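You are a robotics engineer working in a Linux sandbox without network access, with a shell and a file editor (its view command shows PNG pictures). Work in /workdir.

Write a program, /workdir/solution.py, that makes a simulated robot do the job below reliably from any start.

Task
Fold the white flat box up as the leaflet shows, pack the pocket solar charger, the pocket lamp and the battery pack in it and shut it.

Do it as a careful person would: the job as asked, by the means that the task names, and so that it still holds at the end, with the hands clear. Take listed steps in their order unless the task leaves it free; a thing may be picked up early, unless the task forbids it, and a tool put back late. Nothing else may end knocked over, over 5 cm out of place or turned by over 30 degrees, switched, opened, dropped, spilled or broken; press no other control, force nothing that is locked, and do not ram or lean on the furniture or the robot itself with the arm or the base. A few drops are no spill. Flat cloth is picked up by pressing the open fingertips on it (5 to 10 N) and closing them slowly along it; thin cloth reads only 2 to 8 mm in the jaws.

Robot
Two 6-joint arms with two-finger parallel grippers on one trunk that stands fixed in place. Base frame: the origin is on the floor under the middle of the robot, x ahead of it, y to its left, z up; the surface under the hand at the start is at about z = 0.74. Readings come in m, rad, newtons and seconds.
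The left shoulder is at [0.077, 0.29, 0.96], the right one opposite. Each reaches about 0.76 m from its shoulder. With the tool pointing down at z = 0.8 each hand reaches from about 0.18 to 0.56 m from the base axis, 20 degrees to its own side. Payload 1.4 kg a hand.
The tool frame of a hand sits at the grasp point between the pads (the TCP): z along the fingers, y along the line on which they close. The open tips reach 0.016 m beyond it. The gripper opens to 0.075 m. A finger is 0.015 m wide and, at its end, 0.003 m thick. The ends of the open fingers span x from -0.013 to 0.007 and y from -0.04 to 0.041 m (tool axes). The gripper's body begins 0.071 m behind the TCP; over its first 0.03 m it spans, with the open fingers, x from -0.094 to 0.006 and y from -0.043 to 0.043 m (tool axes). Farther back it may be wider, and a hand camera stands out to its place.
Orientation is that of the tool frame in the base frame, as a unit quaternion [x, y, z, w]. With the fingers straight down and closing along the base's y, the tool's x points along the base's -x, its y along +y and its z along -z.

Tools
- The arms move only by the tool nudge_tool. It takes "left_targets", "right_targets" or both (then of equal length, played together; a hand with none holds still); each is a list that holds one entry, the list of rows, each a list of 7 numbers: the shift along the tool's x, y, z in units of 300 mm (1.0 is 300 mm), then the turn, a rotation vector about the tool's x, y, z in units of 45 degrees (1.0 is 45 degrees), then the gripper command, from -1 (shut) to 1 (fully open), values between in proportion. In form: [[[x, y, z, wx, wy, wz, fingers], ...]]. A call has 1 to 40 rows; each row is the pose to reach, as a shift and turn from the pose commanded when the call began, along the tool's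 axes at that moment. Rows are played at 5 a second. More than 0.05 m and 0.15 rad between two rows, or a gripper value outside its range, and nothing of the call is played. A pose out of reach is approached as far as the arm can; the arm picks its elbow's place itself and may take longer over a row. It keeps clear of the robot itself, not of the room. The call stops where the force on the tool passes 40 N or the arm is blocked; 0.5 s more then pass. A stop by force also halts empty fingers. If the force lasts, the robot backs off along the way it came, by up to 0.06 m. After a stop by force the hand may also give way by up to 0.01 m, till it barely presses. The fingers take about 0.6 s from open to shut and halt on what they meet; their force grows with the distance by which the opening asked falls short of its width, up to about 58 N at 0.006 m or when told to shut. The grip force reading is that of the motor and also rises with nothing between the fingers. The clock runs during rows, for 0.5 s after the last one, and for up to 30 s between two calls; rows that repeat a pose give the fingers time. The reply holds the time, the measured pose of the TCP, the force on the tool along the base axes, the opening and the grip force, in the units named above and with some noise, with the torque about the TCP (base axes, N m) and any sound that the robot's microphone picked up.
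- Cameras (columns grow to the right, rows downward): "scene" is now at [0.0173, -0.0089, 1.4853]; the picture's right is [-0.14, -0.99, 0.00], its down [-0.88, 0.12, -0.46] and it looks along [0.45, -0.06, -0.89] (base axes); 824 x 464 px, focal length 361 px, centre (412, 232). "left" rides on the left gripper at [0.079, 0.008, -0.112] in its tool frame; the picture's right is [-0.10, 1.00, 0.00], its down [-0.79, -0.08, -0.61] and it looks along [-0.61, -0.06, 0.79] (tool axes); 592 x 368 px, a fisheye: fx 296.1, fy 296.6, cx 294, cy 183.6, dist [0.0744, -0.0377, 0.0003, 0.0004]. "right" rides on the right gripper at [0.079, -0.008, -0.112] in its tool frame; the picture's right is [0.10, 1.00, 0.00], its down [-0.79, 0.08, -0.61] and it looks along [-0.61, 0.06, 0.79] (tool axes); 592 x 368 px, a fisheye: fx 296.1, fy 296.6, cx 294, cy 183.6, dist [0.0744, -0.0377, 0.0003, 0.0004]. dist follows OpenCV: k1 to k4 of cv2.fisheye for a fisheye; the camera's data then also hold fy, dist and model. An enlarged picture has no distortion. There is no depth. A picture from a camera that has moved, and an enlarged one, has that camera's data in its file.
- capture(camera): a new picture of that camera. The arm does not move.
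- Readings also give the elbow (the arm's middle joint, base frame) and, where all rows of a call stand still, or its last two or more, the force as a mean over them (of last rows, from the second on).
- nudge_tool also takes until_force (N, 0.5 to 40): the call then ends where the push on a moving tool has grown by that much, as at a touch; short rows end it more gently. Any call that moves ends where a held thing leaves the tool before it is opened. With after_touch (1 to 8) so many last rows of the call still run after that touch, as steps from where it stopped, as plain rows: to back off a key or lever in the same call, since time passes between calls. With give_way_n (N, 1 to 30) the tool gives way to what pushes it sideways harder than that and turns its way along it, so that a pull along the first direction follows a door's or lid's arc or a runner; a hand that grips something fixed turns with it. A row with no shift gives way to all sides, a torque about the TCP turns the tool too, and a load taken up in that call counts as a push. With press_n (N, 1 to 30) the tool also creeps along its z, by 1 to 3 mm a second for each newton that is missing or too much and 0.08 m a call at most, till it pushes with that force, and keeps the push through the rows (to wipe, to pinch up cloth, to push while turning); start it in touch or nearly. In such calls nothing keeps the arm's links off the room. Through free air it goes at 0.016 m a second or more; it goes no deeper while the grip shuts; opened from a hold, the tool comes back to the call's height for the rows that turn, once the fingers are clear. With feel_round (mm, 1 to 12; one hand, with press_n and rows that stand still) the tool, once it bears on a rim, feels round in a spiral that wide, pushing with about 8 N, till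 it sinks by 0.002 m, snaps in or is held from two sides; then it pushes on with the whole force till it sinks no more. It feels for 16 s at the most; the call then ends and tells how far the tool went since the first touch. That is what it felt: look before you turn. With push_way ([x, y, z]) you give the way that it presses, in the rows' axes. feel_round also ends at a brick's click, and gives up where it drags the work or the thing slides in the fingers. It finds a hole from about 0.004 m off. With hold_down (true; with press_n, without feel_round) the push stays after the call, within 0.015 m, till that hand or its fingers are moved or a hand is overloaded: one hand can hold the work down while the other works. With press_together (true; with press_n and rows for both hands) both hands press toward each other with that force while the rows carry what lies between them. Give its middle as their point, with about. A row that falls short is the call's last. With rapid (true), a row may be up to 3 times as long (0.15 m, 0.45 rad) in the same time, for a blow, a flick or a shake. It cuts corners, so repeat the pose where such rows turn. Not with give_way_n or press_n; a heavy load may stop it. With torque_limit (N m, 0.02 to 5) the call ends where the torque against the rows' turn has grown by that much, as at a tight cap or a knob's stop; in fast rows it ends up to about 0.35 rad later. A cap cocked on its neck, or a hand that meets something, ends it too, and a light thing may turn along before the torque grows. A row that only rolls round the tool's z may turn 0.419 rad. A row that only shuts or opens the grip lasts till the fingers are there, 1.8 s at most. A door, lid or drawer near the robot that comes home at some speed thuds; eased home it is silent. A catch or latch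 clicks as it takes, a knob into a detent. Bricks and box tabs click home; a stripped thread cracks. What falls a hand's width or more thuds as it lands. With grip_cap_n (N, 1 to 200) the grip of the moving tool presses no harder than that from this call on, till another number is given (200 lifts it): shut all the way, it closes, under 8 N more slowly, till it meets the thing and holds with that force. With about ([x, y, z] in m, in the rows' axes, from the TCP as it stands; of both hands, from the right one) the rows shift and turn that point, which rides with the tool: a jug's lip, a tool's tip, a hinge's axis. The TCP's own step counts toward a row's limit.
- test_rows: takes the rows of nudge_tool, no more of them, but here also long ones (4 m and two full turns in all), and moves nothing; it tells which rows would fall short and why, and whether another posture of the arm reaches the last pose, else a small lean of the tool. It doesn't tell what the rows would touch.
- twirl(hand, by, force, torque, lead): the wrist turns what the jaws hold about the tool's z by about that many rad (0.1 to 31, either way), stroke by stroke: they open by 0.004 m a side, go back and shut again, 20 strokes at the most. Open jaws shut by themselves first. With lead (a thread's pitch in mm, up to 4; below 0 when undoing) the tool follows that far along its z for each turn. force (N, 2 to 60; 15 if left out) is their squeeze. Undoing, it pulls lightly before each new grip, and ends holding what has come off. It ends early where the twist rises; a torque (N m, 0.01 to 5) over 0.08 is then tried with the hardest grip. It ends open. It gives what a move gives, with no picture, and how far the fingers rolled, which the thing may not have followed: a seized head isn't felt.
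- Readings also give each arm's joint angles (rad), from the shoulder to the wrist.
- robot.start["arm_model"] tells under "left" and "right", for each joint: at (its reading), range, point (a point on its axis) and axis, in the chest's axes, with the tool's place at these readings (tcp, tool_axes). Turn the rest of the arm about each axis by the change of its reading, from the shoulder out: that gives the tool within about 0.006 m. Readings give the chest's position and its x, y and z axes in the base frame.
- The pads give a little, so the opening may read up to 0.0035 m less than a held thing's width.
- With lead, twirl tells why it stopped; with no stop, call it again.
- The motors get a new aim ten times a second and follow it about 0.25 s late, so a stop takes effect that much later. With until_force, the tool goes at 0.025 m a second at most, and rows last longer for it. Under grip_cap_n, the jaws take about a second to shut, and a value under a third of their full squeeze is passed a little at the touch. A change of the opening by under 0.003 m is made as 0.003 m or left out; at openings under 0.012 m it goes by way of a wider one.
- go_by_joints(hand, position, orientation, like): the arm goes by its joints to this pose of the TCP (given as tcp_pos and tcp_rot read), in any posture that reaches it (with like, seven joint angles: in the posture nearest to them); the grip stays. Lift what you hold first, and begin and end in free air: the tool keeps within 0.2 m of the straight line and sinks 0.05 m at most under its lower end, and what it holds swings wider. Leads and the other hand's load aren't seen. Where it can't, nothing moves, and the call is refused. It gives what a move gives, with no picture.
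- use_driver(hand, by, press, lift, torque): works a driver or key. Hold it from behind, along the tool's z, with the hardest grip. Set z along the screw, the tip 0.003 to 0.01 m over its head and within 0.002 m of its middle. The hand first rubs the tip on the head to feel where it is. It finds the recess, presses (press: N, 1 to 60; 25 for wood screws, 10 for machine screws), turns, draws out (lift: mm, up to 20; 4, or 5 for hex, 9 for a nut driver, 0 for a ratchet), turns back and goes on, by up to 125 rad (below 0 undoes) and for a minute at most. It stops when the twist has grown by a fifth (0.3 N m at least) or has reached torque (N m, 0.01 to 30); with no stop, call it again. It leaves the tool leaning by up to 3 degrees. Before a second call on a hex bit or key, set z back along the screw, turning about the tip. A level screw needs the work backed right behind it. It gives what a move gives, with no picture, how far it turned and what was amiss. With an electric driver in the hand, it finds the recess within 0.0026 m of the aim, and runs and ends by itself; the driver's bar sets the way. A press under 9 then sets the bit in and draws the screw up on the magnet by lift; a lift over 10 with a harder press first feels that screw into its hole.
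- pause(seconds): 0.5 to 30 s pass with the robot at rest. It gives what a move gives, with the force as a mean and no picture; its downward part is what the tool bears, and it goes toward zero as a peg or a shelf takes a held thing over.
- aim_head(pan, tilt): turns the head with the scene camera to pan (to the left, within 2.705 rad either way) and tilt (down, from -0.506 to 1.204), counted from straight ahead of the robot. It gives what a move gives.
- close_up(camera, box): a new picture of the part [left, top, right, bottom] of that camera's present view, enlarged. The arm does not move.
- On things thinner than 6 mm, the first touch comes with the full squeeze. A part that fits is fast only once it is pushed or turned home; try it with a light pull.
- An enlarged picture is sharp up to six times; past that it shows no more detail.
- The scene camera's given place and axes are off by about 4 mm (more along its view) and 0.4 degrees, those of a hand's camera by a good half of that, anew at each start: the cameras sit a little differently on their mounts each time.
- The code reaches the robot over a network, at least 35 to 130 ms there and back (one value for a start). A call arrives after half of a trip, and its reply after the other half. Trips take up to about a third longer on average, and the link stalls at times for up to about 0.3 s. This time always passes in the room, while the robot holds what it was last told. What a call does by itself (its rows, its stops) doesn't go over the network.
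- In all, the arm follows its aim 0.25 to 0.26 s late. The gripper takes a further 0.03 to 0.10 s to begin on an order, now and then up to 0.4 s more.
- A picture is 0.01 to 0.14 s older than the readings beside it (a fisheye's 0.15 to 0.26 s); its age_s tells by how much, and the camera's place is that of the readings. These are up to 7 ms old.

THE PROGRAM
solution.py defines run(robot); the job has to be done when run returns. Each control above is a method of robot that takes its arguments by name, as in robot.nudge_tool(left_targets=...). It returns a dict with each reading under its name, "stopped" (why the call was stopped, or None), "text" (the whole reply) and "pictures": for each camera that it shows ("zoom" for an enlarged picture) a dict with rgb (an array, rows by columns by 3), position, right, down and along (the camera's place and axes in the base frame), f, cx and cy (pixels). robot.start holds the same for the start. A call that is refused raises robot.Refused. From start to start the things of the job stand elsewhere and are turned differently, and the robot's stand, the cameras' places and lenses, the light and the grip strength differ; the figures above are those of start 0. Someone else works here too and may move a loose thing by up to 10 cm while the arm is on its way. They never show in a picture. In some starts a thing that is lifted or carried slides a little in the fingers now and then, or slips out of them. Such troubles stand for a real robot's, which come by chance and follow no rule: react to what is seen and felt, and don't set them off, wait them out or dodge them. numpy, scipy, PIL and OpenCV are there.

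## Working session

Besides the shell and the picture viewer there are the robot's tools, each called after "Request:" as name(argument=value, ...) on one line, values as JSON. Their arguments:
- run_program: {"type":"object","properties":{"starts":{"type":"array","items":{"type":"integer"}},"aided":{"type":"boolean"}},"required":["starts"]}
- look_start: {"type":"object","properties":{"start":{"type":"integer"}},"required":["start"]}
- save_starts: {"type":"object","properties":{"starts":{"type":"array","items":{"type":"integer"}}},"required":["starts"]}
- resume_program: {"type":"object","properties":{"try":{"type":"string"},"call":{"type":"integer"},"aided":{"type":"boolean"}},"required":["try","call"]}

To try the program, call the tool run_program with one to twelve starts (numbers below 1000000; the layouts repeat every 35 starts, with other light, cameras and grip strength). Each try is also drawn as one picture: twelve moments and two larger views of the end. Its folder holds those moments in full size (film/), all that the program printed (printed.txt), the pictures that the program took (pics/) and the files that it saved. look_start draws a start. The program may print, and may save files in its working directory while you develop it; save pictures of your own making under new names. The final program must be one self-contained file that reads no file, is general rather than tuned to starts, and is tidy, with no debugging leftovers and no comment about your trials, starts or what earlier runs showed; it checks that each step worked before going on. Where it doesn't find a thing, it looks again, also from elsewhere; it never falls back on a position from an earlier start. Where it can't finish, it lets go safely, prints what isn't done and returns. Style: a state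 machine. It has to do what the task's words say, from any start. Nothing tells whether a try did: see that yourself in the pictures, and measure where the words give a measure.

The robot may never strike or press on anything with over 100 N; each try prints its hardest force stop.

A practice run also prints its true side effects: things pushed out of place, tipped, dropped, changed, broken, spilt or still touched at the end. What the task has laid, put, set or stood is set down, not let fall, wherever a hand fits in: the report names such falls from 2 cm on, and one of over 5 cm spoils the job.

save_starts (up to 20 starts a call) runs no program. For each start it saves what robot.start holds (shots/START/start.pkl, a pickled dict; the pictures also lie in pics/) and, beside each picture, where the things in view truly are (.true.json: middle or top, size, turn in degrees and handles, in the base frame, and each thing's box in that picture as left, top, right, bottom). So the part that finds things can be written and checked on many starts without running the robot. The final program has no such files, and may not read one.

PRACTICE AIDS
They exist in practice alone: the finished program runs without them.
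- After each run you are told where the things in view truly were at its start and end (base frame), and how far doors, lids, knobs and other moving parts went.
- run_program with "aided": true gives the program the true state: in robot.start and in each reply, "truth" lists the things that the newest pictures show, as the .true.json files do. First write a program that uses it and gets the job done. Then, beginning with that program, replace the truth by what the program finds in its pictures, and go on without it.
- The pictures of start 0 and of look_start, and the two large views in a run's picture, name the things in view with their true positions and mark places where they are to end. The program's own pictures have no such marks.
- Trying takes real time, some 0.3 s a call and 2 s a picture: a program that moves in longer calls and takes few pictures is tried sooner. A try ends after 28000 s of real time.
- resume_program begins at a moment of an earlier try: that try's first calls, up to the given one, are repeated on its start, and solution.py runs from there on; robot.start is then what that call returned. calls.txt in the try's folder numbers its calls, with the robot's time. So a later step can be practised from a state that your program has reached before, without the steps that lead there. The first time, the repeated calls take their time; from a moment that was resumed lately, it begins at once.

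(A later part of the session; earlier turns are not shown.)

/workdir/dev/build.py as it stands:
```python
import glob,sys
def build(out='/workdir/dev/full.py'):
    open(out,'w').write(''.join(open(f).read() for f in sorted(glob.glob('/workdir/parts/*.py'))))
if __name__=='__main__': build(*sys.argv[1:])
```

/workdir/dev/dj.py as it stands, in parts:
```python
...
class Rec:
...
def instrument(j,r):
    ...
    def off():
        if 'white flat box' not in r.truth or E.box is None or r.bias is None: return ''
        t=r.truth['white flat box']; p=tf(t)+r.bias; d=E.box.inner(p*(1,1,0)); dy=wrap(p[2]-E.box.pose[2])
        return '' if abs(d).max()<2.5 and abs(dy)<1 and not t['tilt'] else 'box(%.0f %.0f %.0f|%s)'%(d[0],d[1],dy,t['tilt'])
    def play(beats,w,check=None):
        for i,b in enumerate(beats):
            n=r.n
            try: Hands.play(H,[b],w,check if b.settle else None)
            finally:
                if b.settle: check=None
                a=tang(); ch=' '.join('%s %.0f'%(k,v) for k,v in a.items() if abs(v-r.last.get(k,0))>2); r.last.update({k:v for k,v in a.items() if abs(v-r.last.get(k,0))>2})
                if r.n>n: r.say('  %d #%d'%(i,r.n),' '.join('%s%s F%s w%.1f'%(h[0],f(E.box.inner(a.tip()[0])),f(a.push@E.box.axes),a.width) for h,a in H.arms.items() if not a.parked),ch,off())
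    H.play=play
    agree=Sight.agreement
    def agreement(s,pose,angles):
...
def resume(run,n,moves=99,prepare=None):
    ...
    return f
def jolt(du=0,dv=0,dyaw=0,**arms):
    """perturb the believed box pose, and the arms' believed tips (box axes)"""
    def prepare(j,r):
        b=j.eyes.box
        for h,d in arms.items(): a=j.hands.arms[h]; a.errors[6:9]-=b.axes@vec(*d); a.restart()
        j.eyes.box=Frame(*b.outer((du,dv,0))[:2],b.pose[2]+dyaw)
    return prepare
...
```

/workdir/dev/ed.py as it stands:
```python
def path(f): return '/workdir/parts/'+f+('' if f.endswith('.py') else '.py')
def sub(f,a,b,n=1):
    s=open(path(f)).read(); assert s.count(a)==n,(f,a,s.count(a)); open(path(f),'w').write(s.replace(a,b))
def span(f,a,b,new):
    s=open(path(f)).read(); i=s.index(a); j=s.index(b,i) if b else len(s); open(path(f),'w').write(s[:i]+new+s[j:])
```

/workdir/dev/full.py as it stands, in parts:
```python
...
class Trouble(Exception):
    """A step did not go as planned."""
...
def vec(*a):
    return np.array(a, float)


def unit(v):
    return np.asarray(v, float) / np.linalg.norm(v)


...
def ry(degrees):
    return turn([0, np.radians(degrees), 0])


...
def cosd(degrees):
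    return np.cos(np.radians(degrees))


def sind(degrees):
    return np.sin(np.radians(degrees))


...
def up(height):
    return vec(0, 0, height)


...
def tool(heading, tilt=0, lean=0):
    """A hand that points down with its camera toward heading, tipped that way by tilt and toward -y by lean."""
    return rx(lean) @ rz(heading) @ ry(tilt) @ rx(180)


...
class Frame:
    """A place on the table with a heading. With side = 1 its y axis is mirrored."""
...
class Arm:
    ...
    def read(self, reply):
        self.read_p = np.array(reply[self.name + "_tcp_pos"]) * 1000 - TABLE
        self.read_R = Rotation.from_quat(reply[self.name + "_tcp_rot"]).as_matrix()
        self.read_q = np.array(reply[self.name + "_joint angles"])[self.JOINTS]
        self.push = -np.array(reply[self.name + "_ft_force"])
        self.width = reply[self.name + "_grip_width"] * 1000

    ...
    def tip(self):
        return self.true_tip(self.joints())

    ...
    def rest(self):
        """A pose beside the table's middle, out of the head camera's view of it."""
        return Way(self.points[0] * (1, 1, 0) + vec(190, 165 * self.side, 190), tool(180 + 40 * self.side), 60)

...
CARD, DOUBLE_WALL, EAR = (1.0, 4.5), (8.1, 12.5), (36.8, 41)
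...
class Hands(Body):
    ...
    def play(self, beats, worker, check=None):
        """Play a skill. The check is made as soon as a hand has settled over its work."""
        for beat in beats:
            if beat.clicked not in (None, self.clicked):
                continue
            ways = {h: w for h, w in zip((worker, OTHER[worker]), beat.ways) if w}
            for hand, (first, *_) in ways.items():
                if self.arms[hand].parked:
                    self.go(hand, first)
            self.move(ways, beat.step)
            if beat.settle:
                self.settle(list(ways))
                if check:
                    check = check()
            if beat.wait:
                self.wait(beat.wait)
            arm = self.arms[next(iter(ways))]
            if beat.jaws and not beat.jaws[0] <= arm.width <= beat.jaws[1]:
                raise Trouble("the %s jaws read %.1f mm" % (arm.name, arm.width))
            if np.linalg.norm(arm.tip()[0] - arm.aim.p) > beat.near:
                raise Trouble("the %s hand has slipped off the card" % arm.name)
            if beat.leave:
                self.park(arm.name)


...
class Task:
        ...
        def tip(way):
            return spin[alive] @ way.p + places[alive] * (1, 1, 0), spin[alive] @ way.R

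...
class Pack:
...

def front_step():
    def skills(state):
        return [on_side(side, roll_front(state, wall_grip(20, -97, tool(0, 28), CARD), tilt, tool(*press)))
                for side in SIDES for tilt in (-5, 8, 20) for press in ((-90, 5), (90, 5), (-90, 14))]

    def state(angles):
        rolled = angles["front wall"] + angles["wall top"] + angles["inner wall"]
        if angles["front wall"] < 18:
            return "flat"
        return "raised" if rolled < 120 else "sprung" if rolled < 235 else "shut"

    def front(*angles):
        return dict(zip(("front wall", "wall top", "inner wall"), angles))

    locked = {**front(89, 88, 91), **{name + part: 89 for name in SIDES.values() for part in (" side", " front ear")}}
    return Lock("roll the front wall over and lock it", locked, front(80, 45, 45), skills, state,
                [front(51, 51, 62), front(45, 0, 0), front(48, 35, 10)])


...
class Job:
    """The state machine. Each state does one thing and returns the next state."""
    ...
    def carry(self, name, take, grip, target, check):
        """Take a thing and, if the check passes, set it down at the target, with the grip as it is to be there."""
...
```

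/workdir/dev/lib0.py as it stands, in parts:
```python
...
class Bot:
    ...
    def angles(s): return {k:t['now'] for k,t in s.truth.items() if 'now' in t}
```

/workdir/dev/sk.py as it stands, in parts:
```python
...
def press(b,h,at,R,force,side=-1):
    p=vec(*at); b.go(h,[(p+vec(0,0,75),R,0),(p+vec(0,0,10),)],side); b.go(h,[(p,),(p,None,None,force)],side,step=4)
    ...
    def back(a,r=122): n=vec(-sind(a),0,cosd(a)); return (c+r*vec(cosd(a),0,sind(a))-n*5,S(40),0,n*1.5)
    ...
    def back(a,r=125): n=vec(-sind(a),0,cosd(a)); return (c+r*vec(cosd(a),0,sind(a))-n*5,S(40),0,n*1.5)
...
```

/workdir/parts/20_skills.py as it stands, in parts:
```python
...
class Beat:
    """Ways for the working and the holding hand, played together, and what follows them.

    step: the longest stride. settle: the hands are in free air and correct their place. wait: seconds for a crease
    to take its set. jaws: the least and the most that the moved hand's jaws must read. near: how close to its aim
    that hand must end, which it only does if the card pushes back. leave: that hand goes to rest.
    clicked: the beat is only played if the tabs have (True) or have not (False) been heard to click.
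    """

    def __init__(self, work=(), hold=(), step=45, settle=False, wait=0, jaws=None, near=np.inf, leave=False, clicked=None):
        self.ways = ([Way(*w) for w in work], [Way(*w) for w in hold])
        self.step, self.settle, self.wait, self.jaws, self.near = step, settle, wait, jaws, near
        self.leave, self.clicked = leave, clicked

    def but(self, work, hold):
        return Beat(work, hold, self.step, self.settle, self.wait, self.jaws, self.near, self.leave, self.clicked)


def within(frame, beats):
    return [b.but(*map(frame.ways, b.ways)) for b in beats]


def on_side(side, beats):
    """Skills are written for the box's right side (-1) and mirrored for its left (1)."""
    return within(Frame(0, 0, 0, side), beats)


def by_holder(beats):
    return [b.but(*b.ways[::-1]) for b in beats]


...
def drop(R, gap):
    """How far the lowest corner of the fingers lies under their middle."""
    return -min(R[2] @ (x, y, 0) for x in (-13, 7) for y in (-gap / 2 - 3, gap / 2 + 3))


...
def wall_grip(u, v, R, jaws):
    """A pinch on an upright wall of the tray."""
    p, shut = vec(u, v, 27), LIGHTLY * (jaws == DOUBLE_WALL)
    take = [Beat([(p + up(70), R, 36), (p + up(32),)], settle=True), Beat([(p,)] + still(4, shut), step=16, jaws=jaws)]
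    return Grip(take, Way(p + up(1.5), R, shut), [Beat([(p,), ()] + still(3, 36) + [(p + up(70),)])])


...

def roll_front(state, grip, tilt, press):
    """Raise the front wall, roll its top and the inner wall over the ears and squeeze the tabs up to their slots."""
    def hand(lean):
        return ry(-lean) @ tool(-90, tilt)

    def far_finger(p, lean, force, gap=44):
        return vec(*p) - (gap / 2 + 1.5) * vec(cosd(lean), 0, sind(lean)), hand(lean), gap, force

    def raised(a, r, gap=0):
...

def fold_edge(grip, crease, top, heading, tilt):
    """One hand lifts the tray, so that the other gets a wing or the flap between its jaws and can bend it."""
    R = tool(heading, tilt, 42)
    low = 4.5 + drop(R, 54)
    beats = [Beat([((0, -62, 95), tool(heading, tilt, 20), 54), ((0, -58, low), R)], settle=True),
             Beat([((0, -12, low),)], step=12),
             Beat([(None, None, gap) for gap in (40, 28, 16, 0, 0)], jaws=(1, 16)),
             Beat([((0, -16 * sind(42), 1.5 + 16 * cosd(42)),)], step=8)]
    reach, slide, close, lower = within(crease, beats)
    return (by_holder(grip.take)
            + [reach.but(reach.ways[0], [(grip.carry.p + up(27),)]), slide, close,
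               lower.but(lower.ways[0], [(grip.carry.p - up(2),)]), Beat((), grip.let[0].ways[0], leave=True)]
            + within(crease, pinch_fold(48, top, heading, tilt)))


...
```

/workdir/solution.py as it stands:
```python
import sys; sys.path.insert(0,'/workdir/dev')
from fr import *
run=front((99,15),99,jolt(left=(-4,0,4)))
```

```bash
cd /workdir; cat > dev/t0.py <<'EOF'
from ed import *
span('20_skills','def roll_front(','def fold_edge','''def roll_front(wall, bend, grip, tilt, press):
    """Raise the front wall, roll its top and the inner wall over the ears and squeeze the tabs up to their slots.

    The wall starts at the angle wall, with the inner wall bent against it by bend. The finger nearer to the lid
    does the rolling. It backs off once, so that the ears, which the roll pushes inward, spring back.
    """
    def hand(lean):
        return ry(-lean) @ tool(-90, tilt)

    def far_finger(p, lean, force, gap):
        return p - (gap / 2 + 1.5) * vec(cosd(lean), 0, sind(lean)), hand(lean), gap, force

    def rolled(a, b, gap, off=0):
        r, push, lean = (np.interp(a + b, (58, 88, 120, 140, 180), along)
                         for along in ((31.5, 24.5, 27, 29, 32), (2.6, 3, 5, 5.5, 6), (30, 30, 26, 24, 4)))
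        n = vec(sind(a + b), 0, cosd(a + b))
        p = vec(-56.5 - 48.5 * cosd(a) - r * cosd(a + b), 0, 1.5 + 48.5 * sind(a) + r * sind(a + b))
        return far_finger(p - (2.5 + off) * n, lean, push * n * (off == 0), gap)

    def pressed(*ways):
        return [far_finger(vec(u, 0, z), 0, up(-push), gap) for u, z, push, gap in ways]

    def seat(gap):
        stroke = [((-53, 0, low + 14 - 4 * k), None, gap, up(-3.5 * k)) for k in (0, 1, 2, 3, 4, 4)]
        return Beat([((-53, 0, low + 14), None, 16)] * 3 + stroke, clicked=False)

    floor, holder = vec(12, 0, 3) + 12 * unit(press[:, 0] * (1, 1, 0)), ry(30) @ press
    graze, low, edge = 3 + drop(hand(35), 0), 7 + drop(hand(0), 0), vec(-49, 0, 49)
    flat, jaws = wall + bend < 18, 44 * (rolled(wall, bend, 44, 18)[0][2] > 22)
    rise = [rolled(a, bend, jaws) for a in (12, 24, 36, 48, 58) if a > wall]
    roll = [Beat(rise or [rolled(wall, bend, jaws)], step=14),
            Beat([rolled(max(wall, 60 + gap / 20), bend, max(gap, jaws)) for gap in (8, 16, 25, 34, 44)]),
            Beat([rolled(max(wall, a), bend, 44) for a in (73, 86)] + [rolled(90, max(bend, 10), 44)], step=8),
            Beat([rolled(92, max(bend, b), 44 + b / 20) for b in (28, 48, 70, 90, 90)], step=6)]
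    if flat:
        begin = by_holder(grip.take) + [
            Beat([((-180, -15, 100), hand(35), 0), ((-178, -15, 20),)], [(grip.carry.p + up(38),)], settle=True),
            Beat([((-170, -15, graze),), ((-138, -10, graze),)], step=10),
            Beat((), [grip.carry], step=10)] + by_holder(grip.let)
    elif wall + bend < 190:
        p, R = rolled(wall, bend, jaws, 18)[:2]
        begin = [Beat([(p + (-25, 0, 60), R, jaws), (np.maximum(p, (-np.inf, 0, 12)),)], settle=True)]
    else:
        begin, roll = [Beat(pressed((-23, 110, 0, 48), (-23, 70, 0, 48)), settle=True)], []
    return begin + within(Frame(5 * flat, 0, 0), [
        Beat((), [(floor + (15, 0, 85), holder, 0), (floor + up(10),)], settle=not flat),
        Beat((), [(floor,), (floor, None, 0, (-4, 0, -20))], step=4),
        *roll,
        Beat(pressed((-23, 42, 8, 48), *[(-23, 38, 9, 48)] * 3), step=6),
        Beat(pressed((-27, 52, 4, 48), *[(-29, 54, 3, 48)] * 2), step=6),
        Beat(pressed((-23, 44, 7, 46), (-21, 34, 8, 43), (-20, 26, 9, 41), (-20, 20, 9, 40)), step=4),
        Beat(pressed((-23, 16, 7, 35), (-27, 12, 6, 30))
             + [((gap / 2 - 58, 0, low), None, gap, up(-5)) for gap in (25, 20, 15, 15)], step=4, jaws=(0, 21)),
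        *[seat(gap) for gap in (9.4, 8.8, 8.2, 7.6, 9.2, 8.4, 0, 9.6, 9, 8.4, 7.8, 7)],
        Beat([((-53, 0, low + 8), None, 24)] * 3 + [((-53, 0, 80),)]),
        Beat((), [(floor,), (floor + (20, 0, 90),)], leave=True),
        Beat([(edge + up(25), tool(-90 + 50 * np.sign(tilt), tilt), 0), (), (edge + up(5),)], clicked=True),
        Beat([(edge,), (edge, None, 0, up(-24)), ()], step=4, clicked=True),
        Beat([(edge,), (edge + up(50),)], step=20, clicked=True)])


''')
sub('20_skills','''jaws: the least and the most that the moved hand's jaws must read. near: how close to its aim
    that hand must end, which it only does if the card pushes back. leave: that hand goes to rest.
    clicked''','''jaws: the least and the most that the moved hand's jaws must read. leave: that hand goes to rest.
    clicked''')
sub('20_skills',"jaws=None, near=np.inf, leave","jaws=None, leave")
sub('20_skills',"self.step, self.settle, self.wait, self.jaws, self.near = step, settle, wait, jaws, near","self.step, self.settle, self.wait, self.jaws = step, settle, wait, jaws")
sub('20_skills',"self.jaws, self.near, self.leave","self.jaws, self.leave")
span('25_play','            if np.linalg.norm(arm.tip()[0] - arm.aim.p) > beat.near','            if beat.leave','')
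span('50_job','def front_step','    def front(*angles)','''def front_step():
    def skills(state):
        return [on_side(side, roll_front(*state, wall_grip(20, -97, tool(0, 28), CARD), tilt, tool(*press)))
                for side in SIDES for tilt in (-5, 8, 20) for press in ((-90, 5), (90, 5), (-90, 14))]

    def state(angles):
        wall, bend = angles["front wall"], angles["wall top"] + angles["inner wall"]
        return (0, 0) if wall + bend < 18 else (4 * round(wall / 4), 6 * round(bend / 6))

''')
sub('50_job',"[front(51, 51, 62), front(45, 0, 0), front(48, 35, 10)]","[front(*angles) for angles in ((51, 51, 62), (45, 0, 0), (52, 50, 12), (89, 6, 136), (20, 5, 35))]")
EOF
cd dev && python3 t0.py && cd .. && python3 dev/build.py && sed -i 's/run=front.*/run=front((99,15),99,jolt(3,-3,1.5,left=(0,0,-3)))/' solution.py && python3 -c "import solution"; cat parts/40_see.py
```

```text
# ---------------------------------------------------------------------------------------------------- the seeing

def cut_edges():
    """For the panels whose corrugated edge shows when they stand: points on that edge and their outward normals."""
    edges = {}
    for name, panel in PANELS.items():
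        if name.split()[-1] in ("side", "ear", "wing", "flap"):
            outline, points = np.array(panel.outline), []
            for a, b in zip(outline, np.roll(outline, -1, 0)):
                outward = unit(b - a)[::-1] * (1, -1)
                outward *= np.sign(outward @ (a - outline.mean(0)))
                if outward @ np.cross((*panel.axis, 0), up(-1))[:2] > -0.5 and not (name.endswith("side") and abs(outward[0]) > 0.5):
                    n = int(np.linalg.norm(b - a) / 3)
                    points += [(*p, THICKNESS / 2, *outward, 0) for p in np.linspace(a, b, 2 * n + 1)[1::2]]
            edges[name] = np.hsplit(np.array(points), 2)
    return edges


CUT_EDGES = cut_edges()
FACES = {name: np.array([(*p, z) for z in (0.8, THICKNESS) for p in panel.outline]) for name, panel in PANELS.items()}


def climb(score, x, steps, rounds):
    """The best place near x, by ever smaller steps along each axis."""
    x, steps, best = np.array(x, float), np.array(steps, float), score(x)
    for _ in range(rounds):
        for _ in range(5):
            before = best
            for step in np.r_[np.diag(steps), -np.diag(steps)]:
                value = score(x + step)
                if value > best:
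                    x, best = x + step, value
            if best == before:
                break
        steps /= 2
    return x, best


def box_candidates(view, angles, count=3):
    """Poses at which the box, a bright shape on dark ground, fits the picture best."""
    pixels = view.pixels(PLAN)
    light = cv2.copyMakeBorder(sample(tones(view.rgb), pixels)[..., 0], 60, 60, 60, 60, cv2.BORDER_REPLICATE)
    shapes, fits = outlines(angles).values(), []
    for yaw in range(-180, 180, 5):
        shape = np.zeros((121, 121), np.uint8)
        for outline in shapes:
            paint(shape, (outline @ rz(yaw).T)[:, 1::-1] / CELL + 60, 1)
        ring = cv2.dilate(shape, np.ones((7, 7))) - shape
        lining = shape - cv2.erode(shape, np.ones((7, 7)))
        fit = cv2.matchTemplate(light, np.float32(lining / lining.sum() - ring / ring.sum()), cv2.TM_CCORR)
        fit *= view.shows(pixels) & (np.linalg.norm(PLAN, axis=-1) < 900)
        fits.append((fit.max(), *PLAN.reshape(-1, 3)[fit.argmax(), :2], yaw))
    chosen = []
    for _, *pose in sorted(fits, reverse=True):
        if all(abs(wrap(pose[2] - other[2])) > 25 for other in chosen):
            chosen.append(pose)
    return chosen[:count]


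def colours(view, box):
    """The tones of the table around the flat blank, and those of the blank."""
    picture = tones(view.rgb)
    ring, lining = (view.pixels(box.outer(RIM + k * RIM_NORMALS)) for k in (16, -12))
    around = sample(picture, ring[view.shows(ring)])
    table = np.median(around[around[:, 1] >= np.percentile(around[:, 1], 35)], 0)
    return table, np.median(sample(picture, lining[view.shows(lining)]), 0)


def item_candidates(view, table, hidden, name, near=None):
    """The places where something of a thing's colour and shape lies in full view, and how well each fits."""
    item, found = ITEMS[name], []
    own, corners = np.array(item.colour, bool), block(item.size, -1)
    balanced = view.rgb * np.exp(vec(1, 0, -1) * (table[1] - 0.1) / 2 - table[0])
    vivid = balanced[..., own].min(-1) - balanced[..., ~own].max(-1) > item.strength
    mask = cv2.morphologyEx(np.uint8(vivid & (hidden == 0)), cv2.MORPH_CLOSE, np.ones((5, 5)))
    for outline in cv2.findContours(mask, cv2.RETR_EXTERNAL, cv2.CHAIN_APPROX_SIMPLE)[0]:
        hull = np.float32(cv2.convexHull(outline)[:, 0])
        middle, sides, yaw = cv2.minAreaRect(np.float32(view.ground(hull, item.size[2] / 2)[:, :2]))
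        size = sides[0] * sides[1] / (item.size[0] * item.size[1])
        if size < 0.3 or (size > 2.2 and not near) or not view.shows(hull, 1).all():
            continue

        def overlap(pose):
            model = cv2.convexHull(np.float32(view.pixels(Frame(*pose).outer(corners))))
            shared = cv2.intersectConvexConvex(model, hull)[0]
            return shared / (cv2.contourArea(model) + cv2.contourArea(hull) - shared)

        starts = [near.pose] if near else [(*middle, yaw), (*middle, yaw + 90)]
        pose, fit = max((climb(overlap, start, (4, 4, 8), 5) for start in starts), key=lambda f: f[1])
        found.append((Frame(*pose), fit))
    return found


class Sight:
    """A picture of the head camera, read for where it shows card and where bare table."""

    def __init__(self, view, table, white, arms, room):
        self.view, self.table, self.white = view, table, white
        self.hidden = np.zeros(view.rgb.shape[:2], np.uint8)
        for balls in arms:
            sizes = (Arm.RADII + 14) * view.focal[0] / np.maximum((balls - view.place) @ view.axes[:, 2], 50)
            for pixel, size in zip(np.clip(view.pixels(balls), -9999, 9999), sizes):
                cv2.circle(self.hidden, tuple(map(int, pixel)), int(size), 1, -1)
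        paint_hull(self.hidden, view.pixels(np.maximum(PLATFORM, (60, -np.inf, 0))), 1)
        clear = self.hidden == 0
        if room:
            ground = view.ground(np.stack(np.meshgrid(*map(np.arange, view.size)), -1))
            clear &= lookup((room.inside > 5) & (distance_from(room.taken) > 5), ground)
        light, blue = np.moveaxis((tones(view.rgb) - table) / (white - table), -1, 0)
        self.card = np.float32(np.clip(4 * np.maximum(light, 0.85 * blue) - 2.1, -1, 1) * clear)
        brown = white[1] - tones(view.rgb, 1.3)[..., 1]
        self.brown = np.float32(np.clip(brown / 0.25, 0, 1) * (brown < 0.8) * (self.hidden == 0))

    def ignore(self, items):
        for name, frame in items.items():
            for image in (self.card, self.brown):
                paint_hull(image, self.view.pixels(frame.outer(block(ITEMS[name].size, 4))), 0)
        return self

    def in_view(self):
        pixels = self.view.pixels(PLAN)
        return self.view.shows(pixels) & (sample(self.hidden, pixels) == 0)

    def bare_table(self):
        """The cells of the plan that have the table's colour."""
        light, blue = np.moveaxis(sample(tones(self.view.rgb, 1.2), self.view.pixels(PLAN)) - self.table, -1, 0)
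        contrast = self.table[1] - self.white[1]
        return self.in_view() & (-0.7 < light) & (light < 0.36) & (-0.42 * contrast < blue) & (blue < 0.16)

    def silhouette(self, frame, moves):
        mask = np.zeros(self.card.shape, np.uint8)
        for name, face in FACES.items():
            paint_hull(mask, self.view.pixels(frame.outer(face @ moves[name][0].T + moves[name][1])), 1)
        return mask

    def score(self, pose, moves):
        """Square millimetres of card under the model, less those of table, plus its cut edges that are seen."""
        frame, view = Frame(*pose), self.view
        mask = self.silhouette(frame, moves)
        area = cv2.mean(self.card, mask)[0] * cv2.countNonZero(mask) * ((frame.origin - view.place) @ view.axes[:, 2] / view.focal[0]) ** 2
        points = frame.outer(np.concatenate([p @ moves[name][0].T + moves[name][1] for name, (p, _) in CUT_EDGES.items()]))
        normals = np.concatenate([n @ moves[name][0].T for name, (_, n) in CUT_EDGES.items()]) @ frame.axes.T
        facing = np.clip(2 * normals @ unit(view.place - frame.origin), 0, 1)
        return area + 24 * facing @ sample(self.brown, view.pixels(points))

    def agreement(self, pose, angles):
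        """The share of the band along the model's outline that looks as it should."""
        mask = self.silhouette(Frame(*pose), hinges(angles))
        band = (cv2.dilate(mask, np.ones((13, 13))) > cv2.erode(mask, np.ones((13, 13)))) & (self.card != 0)
        return np.mean((self.card[band] > 0) == (mask[band] > 0)) if band.sum() > 600 else np.nan

    def place_box(self, pose, angles, coarse=8):
        moves = hinges(angles)
        return climb(lambda x: self.score(x, moves), pose, (coarse, coarse, coarse / 3), int(np.log2(coarse)) + 2)

    def fit_box(self, pose, guesses, free):
        """The pose and the free angles that fit best, starting from the best of some guesses at the angles."""
        (pose, _), angles = max(((self.place_box(pose, angles), angles) for angles in guesses), key=lambda fit: fit[0][1])
        for name in free:
            trials = ({**angles, name: angle} for angle in (angles[name], *range(0, 130, 3)))
            angles = max(trials, key=lambda trial: self.score(pose, hinges(trial)) - 0.5 * abs(trial[name] - angles[name]))
        x, _ = climb(lambda x: self.score(x[:3], hinges({**angles, **dict(zip(free, x[3:]))})),
                     (*pose, *(angles[name] for name in free)), (2, 2, 0.7, *[4] * len(free)), 3)
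        return x[:3], {**angles, **dict(zip(free, x[3:]))}


class Eyes:
    """The head camera, and what it has last seen of the box and the three things."""

    GAZES = ((-0.3, 1.1), (0.25, 1.1), (-0.85, 1.1), (-0.3, 0.85))

    def __init__(self, hands):
        self.hands, self.correction, self.gaze = hands, np.zeros((2, 3)), None
        self.wide = self.colours = self.room = self.box = None
        self.angles, self.items, self.doubted = dict(FLAT), {}, {}

    def view(self, picture):
        view = View(picture)
        return view.moved((self.correction @ view.axes.T).ravel())

    def sight(self, picture, arms=None):
        return Sight(self.view(picture), *self.colours, arms or self.hands.figures(), self.room)

    def capture(self, gaze):
        if gaze != self.gaze:
            self.hands.call("aim_head", pan=gaze[0], tilt=gaze[1])
        self.gaze, self.wide = gaze, self.hands.call("capture", camera="scene")["pictures"]["scene"]
        return self.wide

    def close_up(self, points, margin):
        wide = self.view(self.wide)
        pixels = wide.pixels(np.concatenate([points + (x, y, 0) for x in (-margin, margin) for y in (-margin, margin)]))
        half = wide.size * np.clip((np.ptp(pixels, axis=0) / wide.size).max(), 0.2, 1) / 2
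        middle = np.clip((pixels.min(0) + pixels.max(0)) / 2, half, wide.size - half)
        box = [int(edge) for edge in (*(middle - half), *(middle + half))]
        return self.sight(self.hands.call("close_up", camera="scene", box=box)["pictures"]["zoom"])

    def find_blank(self):
        """Find the flat blank anew. Its known shape also tells how the camera sits on its mount."""
        for gaze in self.GAZES:
            wide, fits = self.view(self.capture(gaze)), []
            for pose in box_candidates(wide, FLAT):
                self.colours = colours(wide, Frame(*pose))
                sight = self.sight(self.wide)
                pose = sight.place_box(pose, FLAT)[0]
                fits.append((sight.agreement(pose, FLAT), *pose))
            for _, *pose in sorted(np.nan_to_num(fits).tolist(), reverse=True):
                self.box = Frame(*pose)
                self.colours = colours(wide, self.box)
                sight = self.close_up(self.box.outer(RIM), 25)
                self.box = Frame(*sight.place_box(pose, FLAT, 4)[0])
                by, _, share = align(sight.view, self.box, sight.hidden, (6, 0.01), (12, 8, 4, 2.5, 2))
                if share > 0.7:
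                    self.correction = self.correction + by.reshape(2, 3) @ sight.view.axes
                    return
        raise Trouble("the flat box is not to be seen")

    def loose(self):
        """The outlines of what may be moved."""
        return ([self.box.outer(outline) for outline in outlines(self.angles).values()]
                + [frame.outer(block(ITEMS[name].size)) for name, frame in self.items.items()])

    def in_tray(self, frame):
        return (abs(self.box.inner(frame.outer(block((60, 25, 0))))[:, :2]) < (54, 97)).all()

    def box_lies_at(self, box):
        """What is in the tray goes along with it."""
        for name, frame in self.items.items():
            if self.in_tray(frame):
                place = box.outer(self.box.inner(frame.origin))
                self.items[name] = Frame(*place[:2], frame.pose[2] + box.pose[2] - self.box.pose[2])
        self.box = box

    def spot(self, sight, names, least):
        """Note where the sight shows the things, and return those that it does not show."""
        missing = []
        for name in names:
            expected = self.items.get(name, self.box).origin
            found = [(fit - np.linalg.norm(frame.origin - expected) / 1000, frame)
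                     for frame, fit in item_candidates(sight.view, sight.table, sight.hidden, name)
                     if fit > (0.4 if self.in_tray(frame) else least) and np.linalg.norm(frame.origin - expected) < 600]
            if found:
                self.items[name] = max(found, key=lambda f: f[0])[1]
            else:
                missing.append(name)
        return missing

    def find_items(self, names):
        """Look closely where the things were, then over the whole table, then in other directions."""
        def missing_from_close(names):
            known = [self.items[name].origin for name in names if name in self.items]
            return self.spot(self.close_up(np.array(known), 70), names, 0.8) if known else names

        names = missing_from_close(names)
        for gaze in (self.gaze, *self.GAZES):
            if names:
                self.spot(self.sight(self.capture(gaze)), names, 0.7)
                names = missing_from_close(names)
        if names:
            raise Trouble("the %s is not to be seen" % names[0])

    def fit(self, pose, guesses, free):
        sight = self.close_up(Frame(*pose).outer(np.concatenate([footprint(angles) for angles in guesses])), 25)
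        pose, angles = sight.ignore(self.items).fit_box(pose, guesses, free)
        return sight, pose, angles

    def find_box(self, guesses, free):
        """Fit the box's pose and free angles where it was, or else wherever it is. Gives the sight that showed it."""
        sight, pose, angles = self.fit(self.box.pose, guesses, free)
        for gaze in (self.gaze, *self.GAZES, None):
            if sight.agreement(pose, angles) > 0.85:
                self.box_lies_at(Frame(*pose[:2], wrap(pose[2])))
                self.angles = angles
                return sight
            if gaze:
                wide = self.sight(self.capture(gaze)).ignore(self.items)
                starts = [(start, angles) for angles in guesses for start in box_candidates(wide.view, angles)]
                starts += [(self.box.pose + (x, y, 0), guesses[0]) for x in (-60, 0, 60) for y in (-60, 0, 60)]
                pose = max((wide.place_box(*start) for start in starts), key=lambda fit: fit[1])[0]
                sight, pose, angles = self.fit(pose, guesses, free)
        raise Trouble("the box is not to be seen")

    def doubt(self, name, frame):
        """Break off over a thing that seems moved, unless a good look has already shown that this is just where it is."""
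        before, self.doubted[name] = self.doubted.get(name), frame
        if not before or np.linalg.norm(before.origin - frame.origin) > 4 or abs(sind(before.pose[2] - frame.pose[2])) > 0.07:
            raise Trouble("the %s seems to have been moved" % name)

    def confirm_box(self):
        """With the hands over the box, see that it still lies where it was."""
        sight = self.close_up(self.box.outer(footprint(self.angles)), 25).ignore(self.items)
        if sight.agreement(self.box.pose, self.angles) < 0.72:
            self.doubt("box", self.box)

    def confirm_item(self, name, calibration):
        """With a hand over a thing, see through that hand's camera just where it lies."""
        hand, frame = calibration.arm.name, self.items[name]
        view, _ = calibration.view(self.hands.call("capture", camera=hand)["pictures"][hand])
        seen, fit = max(item_candidates(view, np.median(calibration.tables, 0), 0, name, frame),
                        key=lambda found: found[1], default=(frame, 0))
        if fit < 0.6 or np.linalg.norm(seen.origin - frame.origin) > 16 or (fit > 0.85 and abs(seen.pose[2] - frame.pose[2]) > 15):
            self.doubt(name, frame)
            return frame
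        return seen if fit > 0.85 else frame
```

Request:
resume_program(try="131_start144", call=262, aided=true)

```text
start 144: the program ran to its end; ended at 586 s after 34 calls; force stops 0; side effects: none; picture: runs/140_start144/film.png
truly, at the start (base frame, m): white flat box middle [0.452, -0.299, 0.741], turned 149.0 degrees; pocket solar charger middle [0.345, 0.033, 0.748], turned -172.0 degrees; white flat box inside top [0.451, -0.301, 0.743], turned 149.0 degrees; pocket lamp middle [0.5, -0.009, 0.749], turned -72.0 degrees; battery pack middle [0.69, -0.032, 0.749], turned 150.0 degrees; white flat box right side middle [0.35, -0.239, 0.741], turned to 0.0 degrees (shut 90.0, open 0.0); white flat box right back ear middle [0.31, -0.306, 0.741], turned to 0.0 degrees (shut 90.0, open 0.0); white flat box right front ear middle [0.391, -0.168, 0.741], turned to -0.0 degrees (shut 90.0, open 0.0); white flat box right lid wing middle [0.28, -0.378, 0.741], turned to 0.0 degrees (shut 90.0, open 0.0); white flat box back wall middle [0.412, -0.368, 0.741], turned to -0.0 degrees (shut 90.0, open 0.0); white flat box front wall middle [0.493, -0.231, 0.741], turned to -0.0 degrees (shut 90.0, open 0.0); white flat box lid middle [0.374, -0.431, 0.741], turned to -0.0 degrees (shut 90.0, open 0.0); white flat box wall top middle [0.506, -0.209, 0.741], turned to -0.0 degrees (shut 90.0, open 0.0); white flat box inner wall middle [0.519, -0.187, 0.741], turned to -0.0 degrees (shut 90.0, open 0.0); white flat box lid flap middle [0.338, -0.491, 0.741], turned to 0.0 degrees (shut 90.0, open 0.0); white flat box left side middle [0.555, -0.36, 0.741], turned to 0.0 degrees (shut 90.0, open 0.0)
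truly, at the end (base frame, m): white flat box middle [0.425, -0.01, 0.741], turned -151.0 degrees; pocket solar charger middle [0.368, -0.517, 0.748], turned 61.0 degrees; white flat box inside top [0.426, -0.012, 0.743], turned -151.0 degrees; pocket lamp middle [0.488, -0.575, 0.749], turned -119.0 degrees; battery pack middle [0.566, -0.559, 0.749], turned 17.0 degrees; white flat box wall top middle [0.399, 0.037, 0.786], turned to 90.9 degrees (shut 90.0, open 0.0); white flat box inner wall middle [0.401, 0.033, 0.764], turned to 88.2 degrees (shut 90.0, open 0.0); white flat box front wall middle [0.398, 0.04, 0.764], turned to 89.3 degrees (shut 90.0, open 0.0); white flat box right front ear middle [0.34, 0.003, 0.764], turned to 89.6 degrees (shut 90.0, open 0.0); white flat box left front ear middle [0.459, 0.07, 0.764], turned to 89.6 degrees (shut 90.0, open 0.0); white flat box right side middle [0.341, -0.057, 0.764], turned to 89.3 degrees (shut 90.0, open 0.0); white flat box left side middle [0.51, 0.037, 0.764], turned to 89.3 degrees (shut 90.0, open 0.0); white flat box right back ear middle [0.389, -0.092, 0.764], turned to 87.5 degrees (shut 90.0, open 0.0); white flat box left back ear middle [0.514, -0.023, 0.764], turned to 87.4 degrees (shut 90.0, open 0.0); white flat box back wall middle [0.464, -0.079, 0.742], turned to 0.0 degrees (shut 90.0, open 0.0); white flat box lid middle [0.5, -0.144, 0.742], turned to 0.3 degrees (shut 90.0, open 0.0)
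truly, parts that move: white flat box right side turns from 90 (shut) to 0 (open) degrees: 0 at the start, 0 to 90.5 on the way, 89.3 at the end; white flat box right back ear turns from 90 (shut) to 0 (open) degrees: 0 at the start, 0 to 87.6 on the way, 87.5 at the end; white flat box right front ear turns from 90 (shut) to 0 (open) degrees: -0 at the start, -0 to 113.3 on the way, 89.6 at the end; white flat box right lid wing turns from 90 (shut) to 0 (open) degrees: 0 at the start, 0 to 0.1 on the way, 0.1 at the end; white flat box back wall turns from 90 (shut) to 0 (open) degrees: -0 at the start, -0.2 to 2.6 on the way, 0 at the end; white flat box front wall turns from 90 (shut) to 0 (open) degrees: -0 at the start, -0.5 to 92.9 on the way, 89.3 at the end; white flat box lid turns from 90 (shut) to 0 (open) degrees: -0 at the start, -0 to 0.9 on the way, 0.3 at the end; white flat box wall top turns from 90 (shut) to 0 (open) degrees: -0 at the start, -0 to 93.8 on the way, 90.9 at the end
8 far -95 71 near -95 w0 F 3 3| 56 8 7 82 87 
9 far -83 79 near -120 w44 F -1 -0| 68 6 5 82 87 
10 far -45 82 near -82 w44 F 4 -1| 92 10 8 82 101 
11 far -19 56 near -68 w49 F 3 -6| 93 63 13 82 112 
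12 far -19 51 near -68 w49 F 4 -14| 92 64 19 83 113 
13 far -20 56 near -69 w49 F -0 -3| 92 65 14 83 106 
14 far -20 46 near -59 w40 F 7 -15| 91 63 32 86 104 
15 far -42 31 near -55 w14 F 6 -17| 90 88 72 89 90 
16 far -42 29 near -56 w14 F 3 -27| 90 88 71 89 90 
17 far -48 2 near -57 w8 F 3 -15| 90 81 100 89 90 C
28 far -38 76 near -62 w24 F 1 0| 89 81 98 89 90 C
30 far -43 53 near -43 w0 F -1 -0| 89 81 98 89 90 C
31 far -43 46 near -43 w0 F 2 -2| 89 91 88 89 90 C
32 far -44 95 near -44 w0 F -1 0| 89 91 88 89 90 C
t586
```

```bash
cd /workdir; cat > dev/t0.py <<'EOF'
from ed import *
sub('20_skills',"Beat(pressed((-27, 52, 4, 48), *[(-29, 54, 3, 48)] * 2), step=6)","Beat(pressed((-29, 52, 4, 48), *[(-33, 55, 3, 48)] * 2), step=6)")
s=open('dj.py').read()
s=s.replace("""ch,off())
    H.play=play""","""ch,off())
            if r.__dict__.get('fails') and r.fails[0]==i: r.fails.pop(0); raise Trouble('injected')
    H.play=play""")
s=s.replace("def jolt(","""def fail(*beats):
    def prepare(j,r): r.fails=list(beats)
    return prepare
def jolt(""")
open('dj.py','w').write(s)
EOF
cd dev && python3 t0.py && cd .. && python3 dev/build.py && cat > solution.py <<'EOF'
import sys; sys.path.insert(0,'/workdir/dev')
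from dj import *
Job.MOST_TROUBLES=5
run=resume('131_start144',262,4,fail(8,7,8))
EOF
python3 -c "import solution"
```

```text
(no output)
```

Request:
resume_program(try="131_start144", call=262, aided=true)

```text
start 144: the program ran to its end; ended at 729 s after 108 calls; force stops 0; side effects: none; picture: runs/141_start144/film.png
truly, at the start (base frame, m): white flat box middle [0.452, -0.299, 0.741], turned 149.0 degrees; pocket solar charger middle [0.345, 0.033, 0.748], turned -172.0 degrees; white flat box inside top [0.451, -0.301, 0.743], turned 149.0 degrees; pocket lamp middle [0.5, -0.009, 0.749], turned -72.0 degrees; battery pack middle [0.69, -0.032, 0.749], turned 150.0 degrees; white flat box right side middle [0.35, -0.239, 0.741], turned to 0.0 degrees (shut 90.0, open 0.0); white flat box right back ear middle [0.31, -0.306, 0.741], turned to 0.0 degrees (shut 90.0, open 0.0); white flat box right front ear middle [0.391, -0.168, 0.741], turned to -0.0 degrees (shut 90.0, open 0.0); white flat box right lid wing middle [0.28, -0.378, 0.741], turned to 0.0 degrees (shut 90.0, open 0.0); white flat box back wall middle [0.412, -0.368, 0.741], turned to -0.0 degrees (shut 90.0, open 0.0); white flat box front wall middle [0.493, -0.231, 0.741], turned to -0.0 degrees (shut 90.0, open 0.0); white flat box lid middle [0.374, -0.431, 0.741], turned to -0.0 degrees (shut 90.0, open 0.0); white flat box wall top middle [0.506, -0.209, 0.741], turned to -0.0 degrees (shut 90.0, open 0.0); white flat box inner wall middle [0.519, -0.187, 0.741], turned to -0.0 degrees (shut 90.0, open 0.0); white flat box lid flap middle [0.338, -0.491, 0.741], turned to 0.0 degrees (shut 90.0, open 0.0); white flat box left side middle [0.555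, -0.36, 0.741], turned to 0.0 degrees (shut 90.0, open 0.0)
truly, at the end (base frame, m): white flat box middle [0.429, -0.012, 0.741], turned -152.0 degrees; pocket solar charger middle [0.368, -0.517, 0.748], turned 61.0 degrees; white flat box inside top [0.429, -0.014, 0.743], turned -152.0 degrees; pocket lamp middle [0.488, -0.575, 0.749], turned -119.0 degrees; battery pack middle [0.566, -0.559, 0.749], turned 17.0 degrees; white flat box right lid wing middle [0.407, -0.201, 0.742], turned to 0.1 degrees (shut 90.0, open 0.0); white flat box lid flap middle [0.534, -0.209, 0.741], turned to 0.0 degrees (shut 90.0, open 0.0); white flat box right back ear middle [0.391, -0.094, 0.764], turned to 87.3 degrees (shut 90.0, open 0.0); white flat box lid middle [0.501, -0.147, 0.742], turned to -0.0 degrees (shut 90.0, open 0.0); white flat box right side middle [0.343, -0.058, 0.764], turned to 89.1 degrees (shut 90.0, open 0.0)
truly, parts that move: white flat box right side turns from 90 (shut) to 0 (open) degrees: 0 at the start, 0 to 91.6 on the way, 89.1 at the end; white flat box right back ear turns from 90 (shut) to 0 (open) degrees: 0 at the start, 0 to 87.6 on the way, 87.3 at the end; white flat box right front ear turns from 90 (shut) to 0 (open) degrees: -0 at the start, -0 to 108.1 on the way, 89.6 at the end; white flat box right lid wing turns from 90 (shut) to 0 (open) degrees: 0 at the start, 0 to 0.1 on the way, 0.1 at the end; white flat box back wall turns from 90 (shut) to 0 (open) degrees: -0 at the start, -0.1 to 1.1 on the way, 0 at the end; white flat box front wall turns from 90 (shut) to 0 (open) degrees: -0 at the start, -0.9 to 92.4 on the way, 89.3 at the end; white flat box lid turns from 90 (shut) to 0 (open) degrees: -0 at the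 start, -0 to 0.8 on the way, -0 at the end; white flat box wall top turns from 90 (shut) to 0 (open) degrees: -0 at the start, -0 to 98 on the way, 89 at the end
li/l4 #278 While in 'fold': injected.
[fw21 wt0 iw1] li/l4 #300 While in 'fold': injected.
[fw50 wt50 iw64/6] li/l7 #324 While in 'fold': injected.
[fw50 wt51 iw6] li/l4 [fw89 wt88 iw91] Not done: bend up the right wing; bend up the left wing; bend up the flap; pack the solar charger; pack the lamp; pack the battery pack; shut the lid.
t725
```

```bash
cd /workdir; sed -n 12,80p runs/141_start144/trace.txt | cut -c1-150 | grep -v agree
```

```text
TROUBLE #278 injected
== recover #278
  seen #285 [423.5 -17.  -62.1] fw21 wt0 iw1 
== li/l4 #285 t556 [423.5 -17.  -62.1] 6
  0 #290 l(-139 0 12) F(0 1 -1) w0.0 fw 21 wt 0 iw 1 
  1 #294 l(-139 1 12) F(-0 1 -1) w0.0 r(11 -13 10) F(-0 -3 2) w0.0  
  2 #295 l(-139 1 12) F(0 0 1) w0.0 r(10 -15 -3) F(-5 -1 -19) w0.0  
  3 #296 l(-97 1 70) F(1 1 1) w0.0 r(11 -15 -3) F(-4 -1 -18) w0.0 fw 56 wt 6 iw 5 
  4 #297 l(-107 3 65) F(0 1 -1) w43.9 r(11 -15 -3) F(-3 -2 -19) w0.0 fw 65 
  5 #298 l(-66 1 70) F(3 0 -0) w43.7 r(11 -15 -3) F(-2 -2 -20) w0.0 rfe 92 fw 91 lfe 91 
  6 #299 l(-42 2 52) F(0 1 -4) w46.9 r(11 -15 -3) F(-3 -2 -19) w0.0 rfe 108 wt 62 iw 13 lfe 108 
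  7 #300 l(-43 1 33) F(0 0 -7) w46.9 r(10 -15 -3) F(-3 -1 -18) w0.0 rs 92 rfe 99 wt 89 iw 19 ls 92 lfe 101 
TROUBLE #300 injected
== recover #300
  seen #307 [424.  -17.5 -62.1] fw50 wt50 iw64/6 
== li/l7 #307 t596 [424.  -17.5 -62.1] 20
  0 #313 l(-87 1 62) F(0 -0 -0) w43.7 rs 82 rfe 88 fw 49 wt 48 iw 6 ls 81 lfe 88 
  1 #317 l(-87 1 62) F(0 -1 0) w43.7 r(12 -12 13) F(-1 2 -0) w0.0  
  2 #318 l(-87 1 62) F(0 0 -0) w43.7 r(12 -14 -3) F(-3 -2 -20) w0.0  
  3 #319 l(-86 -9 30) F(1 -0 -1) w43.7 r(12 -14 -3) F(-3 -2 -18) w0.0  
  4 #320 l(-83 -10 27) F(1 -1 -0) w43.7 r(12 -14 -3) F(-3 -3 -19) w0.0  
  5 #321 l(-85 -11 14) F(0 0 -0) w43.7 r(12 -14 -3) F(-3 -2 -20) w0.0  
  6 #322 l(-86 -11 13) F(-0 -0 -1) w46.7 r(12 -14 -3) F(-5 -2 -19) w0.0  
  7 #323 l(-67 -13 9) F(0 -1 -0) w46.7 r(12 -14 -3) F(-4 -2 -19) w0.0  
  8 #324 l(-64 -6 44) F(-0 -0 0) w46.7 r(12 -14 -3) F(-4 -1 -19) w0.0  
TROUBLE #324 injected
== recover #324
  seen #332 [423.5 -17.5 -62.1] fw50 wt51 iw6 
== li/l4 #332 t644 [423.5 -17.5 -62.1] 6
  0 #337 l(-121 -0 57) F(-0 -0 0) w43.7  
  1 #341 l(-121 -0 57) F(-0 -0 0) w43.7 r(12 -11 14) F(-0 -1 1) w0.0  
  2 #342 l(-121 -0 57) F(-0 0 -0) w43.7 r(11 -14 -3) F(-2 0 -18) w0.0  
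  3 #343 l(-78 1 64) F(1 0 -1) w43.7 r(11 -14 -3) F(-3 -1 -19) w0.0 fw 64 wt 50 
  4 #344 l(-74 2 64) F(1 -0 -1) w43.7 r(11 -14 -3) F(-3 -1 -19) w0.0  
  5 #345 l(-51 1 55) F(2 1 -1) w43.7 r(11 -14 -3) F(-3 -0 -18) w0.0 fw 80 wt 66 iw 9 lfe 90 
  6 #346 l(-47 1 44) F(-0 -0 -3) w46.7 r(11 -14 -3) F(-3 -2 -19) w0.0 rs 87 rfe 92 fw 83 wt 84 iw 13 ls 87 lfe 95 
  7 #347 l(-45 1 33) F(-1 -0 -6) w46.7 r(11 -14 -3) F(-4 -1 -20) w0.0 rs 91 fw 86 wt 93 iw 21 ls 92 
  8 #348 l(-54 3 51) F(-0 -1 -1) w46.7 r(11 -14 -3) F(-3 -0 -19) w0.0 rs 86 rfe 88 fw 75 wt 83 iw 13 ls 86 lfe 88 
  9 #349 l(-39 1 10) F(-1 -0 -4) w40.0 r(11 -14 -3) F(-3 0 -18) w0.0 rs 91 rfe 91 fw 89 wt 98 iw 36 ls 91 lfe 91 
   STOP 350 stopped in row 2 (left hand): the held thing left the tool; the commanded pose is now the 
   STOP 351 stopped in row 11 (left hand): the held thing left the tool; the commanded pose is now the
   STOP 352 stopped in row 2 (left hand): the held thing left the tool; the commanded pose is now the 
   STOP 353 stopped in row 14 (left hand): the held thing left the tool; the commanded pose is now the
  10 #354 l(-55 2 0) F(2 1 -2) w15.0 r(11 -16 -3) F(-4 0 -23) w0.0 rs 88 wt 70 iw 108 ls 88 
   STOP 355 stopped in row 9 (left hand): the held thing left the tool; the commanded pose is now the 
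  11 #356 l(-54 2 -1) F(-1 -1 -12) w8.5 r(10 -17 -4) F(-3 -0 -22) w0.0 wt 73 
   STOP 357 stopped in row 7 (left hand): the held thing left the tool; the commanded pose is now the 
  12 #358 l(-55 2 17) F(-0 -0 -20) w8.5 r(10 -17 -4) F(-5 -2 -22) w0.0 wt 76 iw 104 
  13 #359 l(-55 2 17) F(1 1 -22) w9.0 r(10 -17 -4) F(-4 -2 -22) w0.0 wt 80 iw 101 
   TEXT 360 heard: click, click
  14 #360 l(-55 1 17) F(1 -0 -20) w9.0 r(10 -17 -4) F(-3 -3 -22) w0.0  
  23 #361 l(-54 2 79) F(-2 -1 1) w23.9 r(10 -17 -3) F(-3 -1 -22) w0.0 iw 98 
  24 #363 l(-54 2 79) F(-0 -0 0) w23.9  
  25 #364 l(-49 0 53) F(1 -0 -0) w0.0  
  26 #365 l(-52 -0 45) F(2 1 0) w0.0 wt 89 iw 90 
  27 #366 l(-51 -0 98) F(2 1 0) w0.0  
  seen #369 [423.  -17.5 -62. ] fw89 wt88 iw91 
```

```bash
cd /workdir; ls runs/141_start144/pics | tail -20; cat dev/mont.py | head -20
```

```text
334_zoom.json
334_zoom.png
339_zoom.json
339_zoom.png
356_zoom.json
356_zoom.png
357_zoom.json
357_zoom.png
364_zoom.json
364_zoom.png
383_zoom.json
383_zoom.png
384_zoom.json
384_zoom.png
389_zoom.json
389_zoom.png
422_zoom.json
422_zoom.png
423_zoom.json
423_zoom.png
import sys,glob
from PIL import Image, ImageDraw
# usage: mont.py out cols width files...
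out,cols,w=sys.argv[1],int(sys.argv[2]),int(sys.argv[3]); fs=sys.argv[4:]
ims=[Image.open(f).convert('RGB') for f in fs]
h=int(w*464/824); rows=(len(ims)+cols-1)//cols
M=Image.new('RGB',(w*cols,h*rows))
for k,(f,im) in enumerate(zip(fs,ims)):
    s=min(w/im.width,h/im.height); im=im.resize((int(im.width*s),int(im.height*s)),Image.LANCZOS)
    ImageDraw.Draw(im).text((3,3),f.split('/')[-1][:-4],fill=(255,255,0))
    M.paste(im,((k%cols)*w,(k//cols)*h))
M.save(out)
```

```bash
cd /workdir; ls runs/141_start144/pics | grep zoom.png | tail -14 | tr '\n' ' '; P=runs/141_start144/pics; python3 dev/mont.py pics/m.png 2 700 $P/356_zoom.png $P/383_zoom.png
```

```text
310_zoom.png 315_zoom.png 333_zoom.png 334_zoom.png 339_zoom.png 356_zoom.png 357_zoom.png 364_zoom.png 383_zoom.png 384_zoom.png 389_zoom.png 422_zoom.png 423_zoom.png 
```

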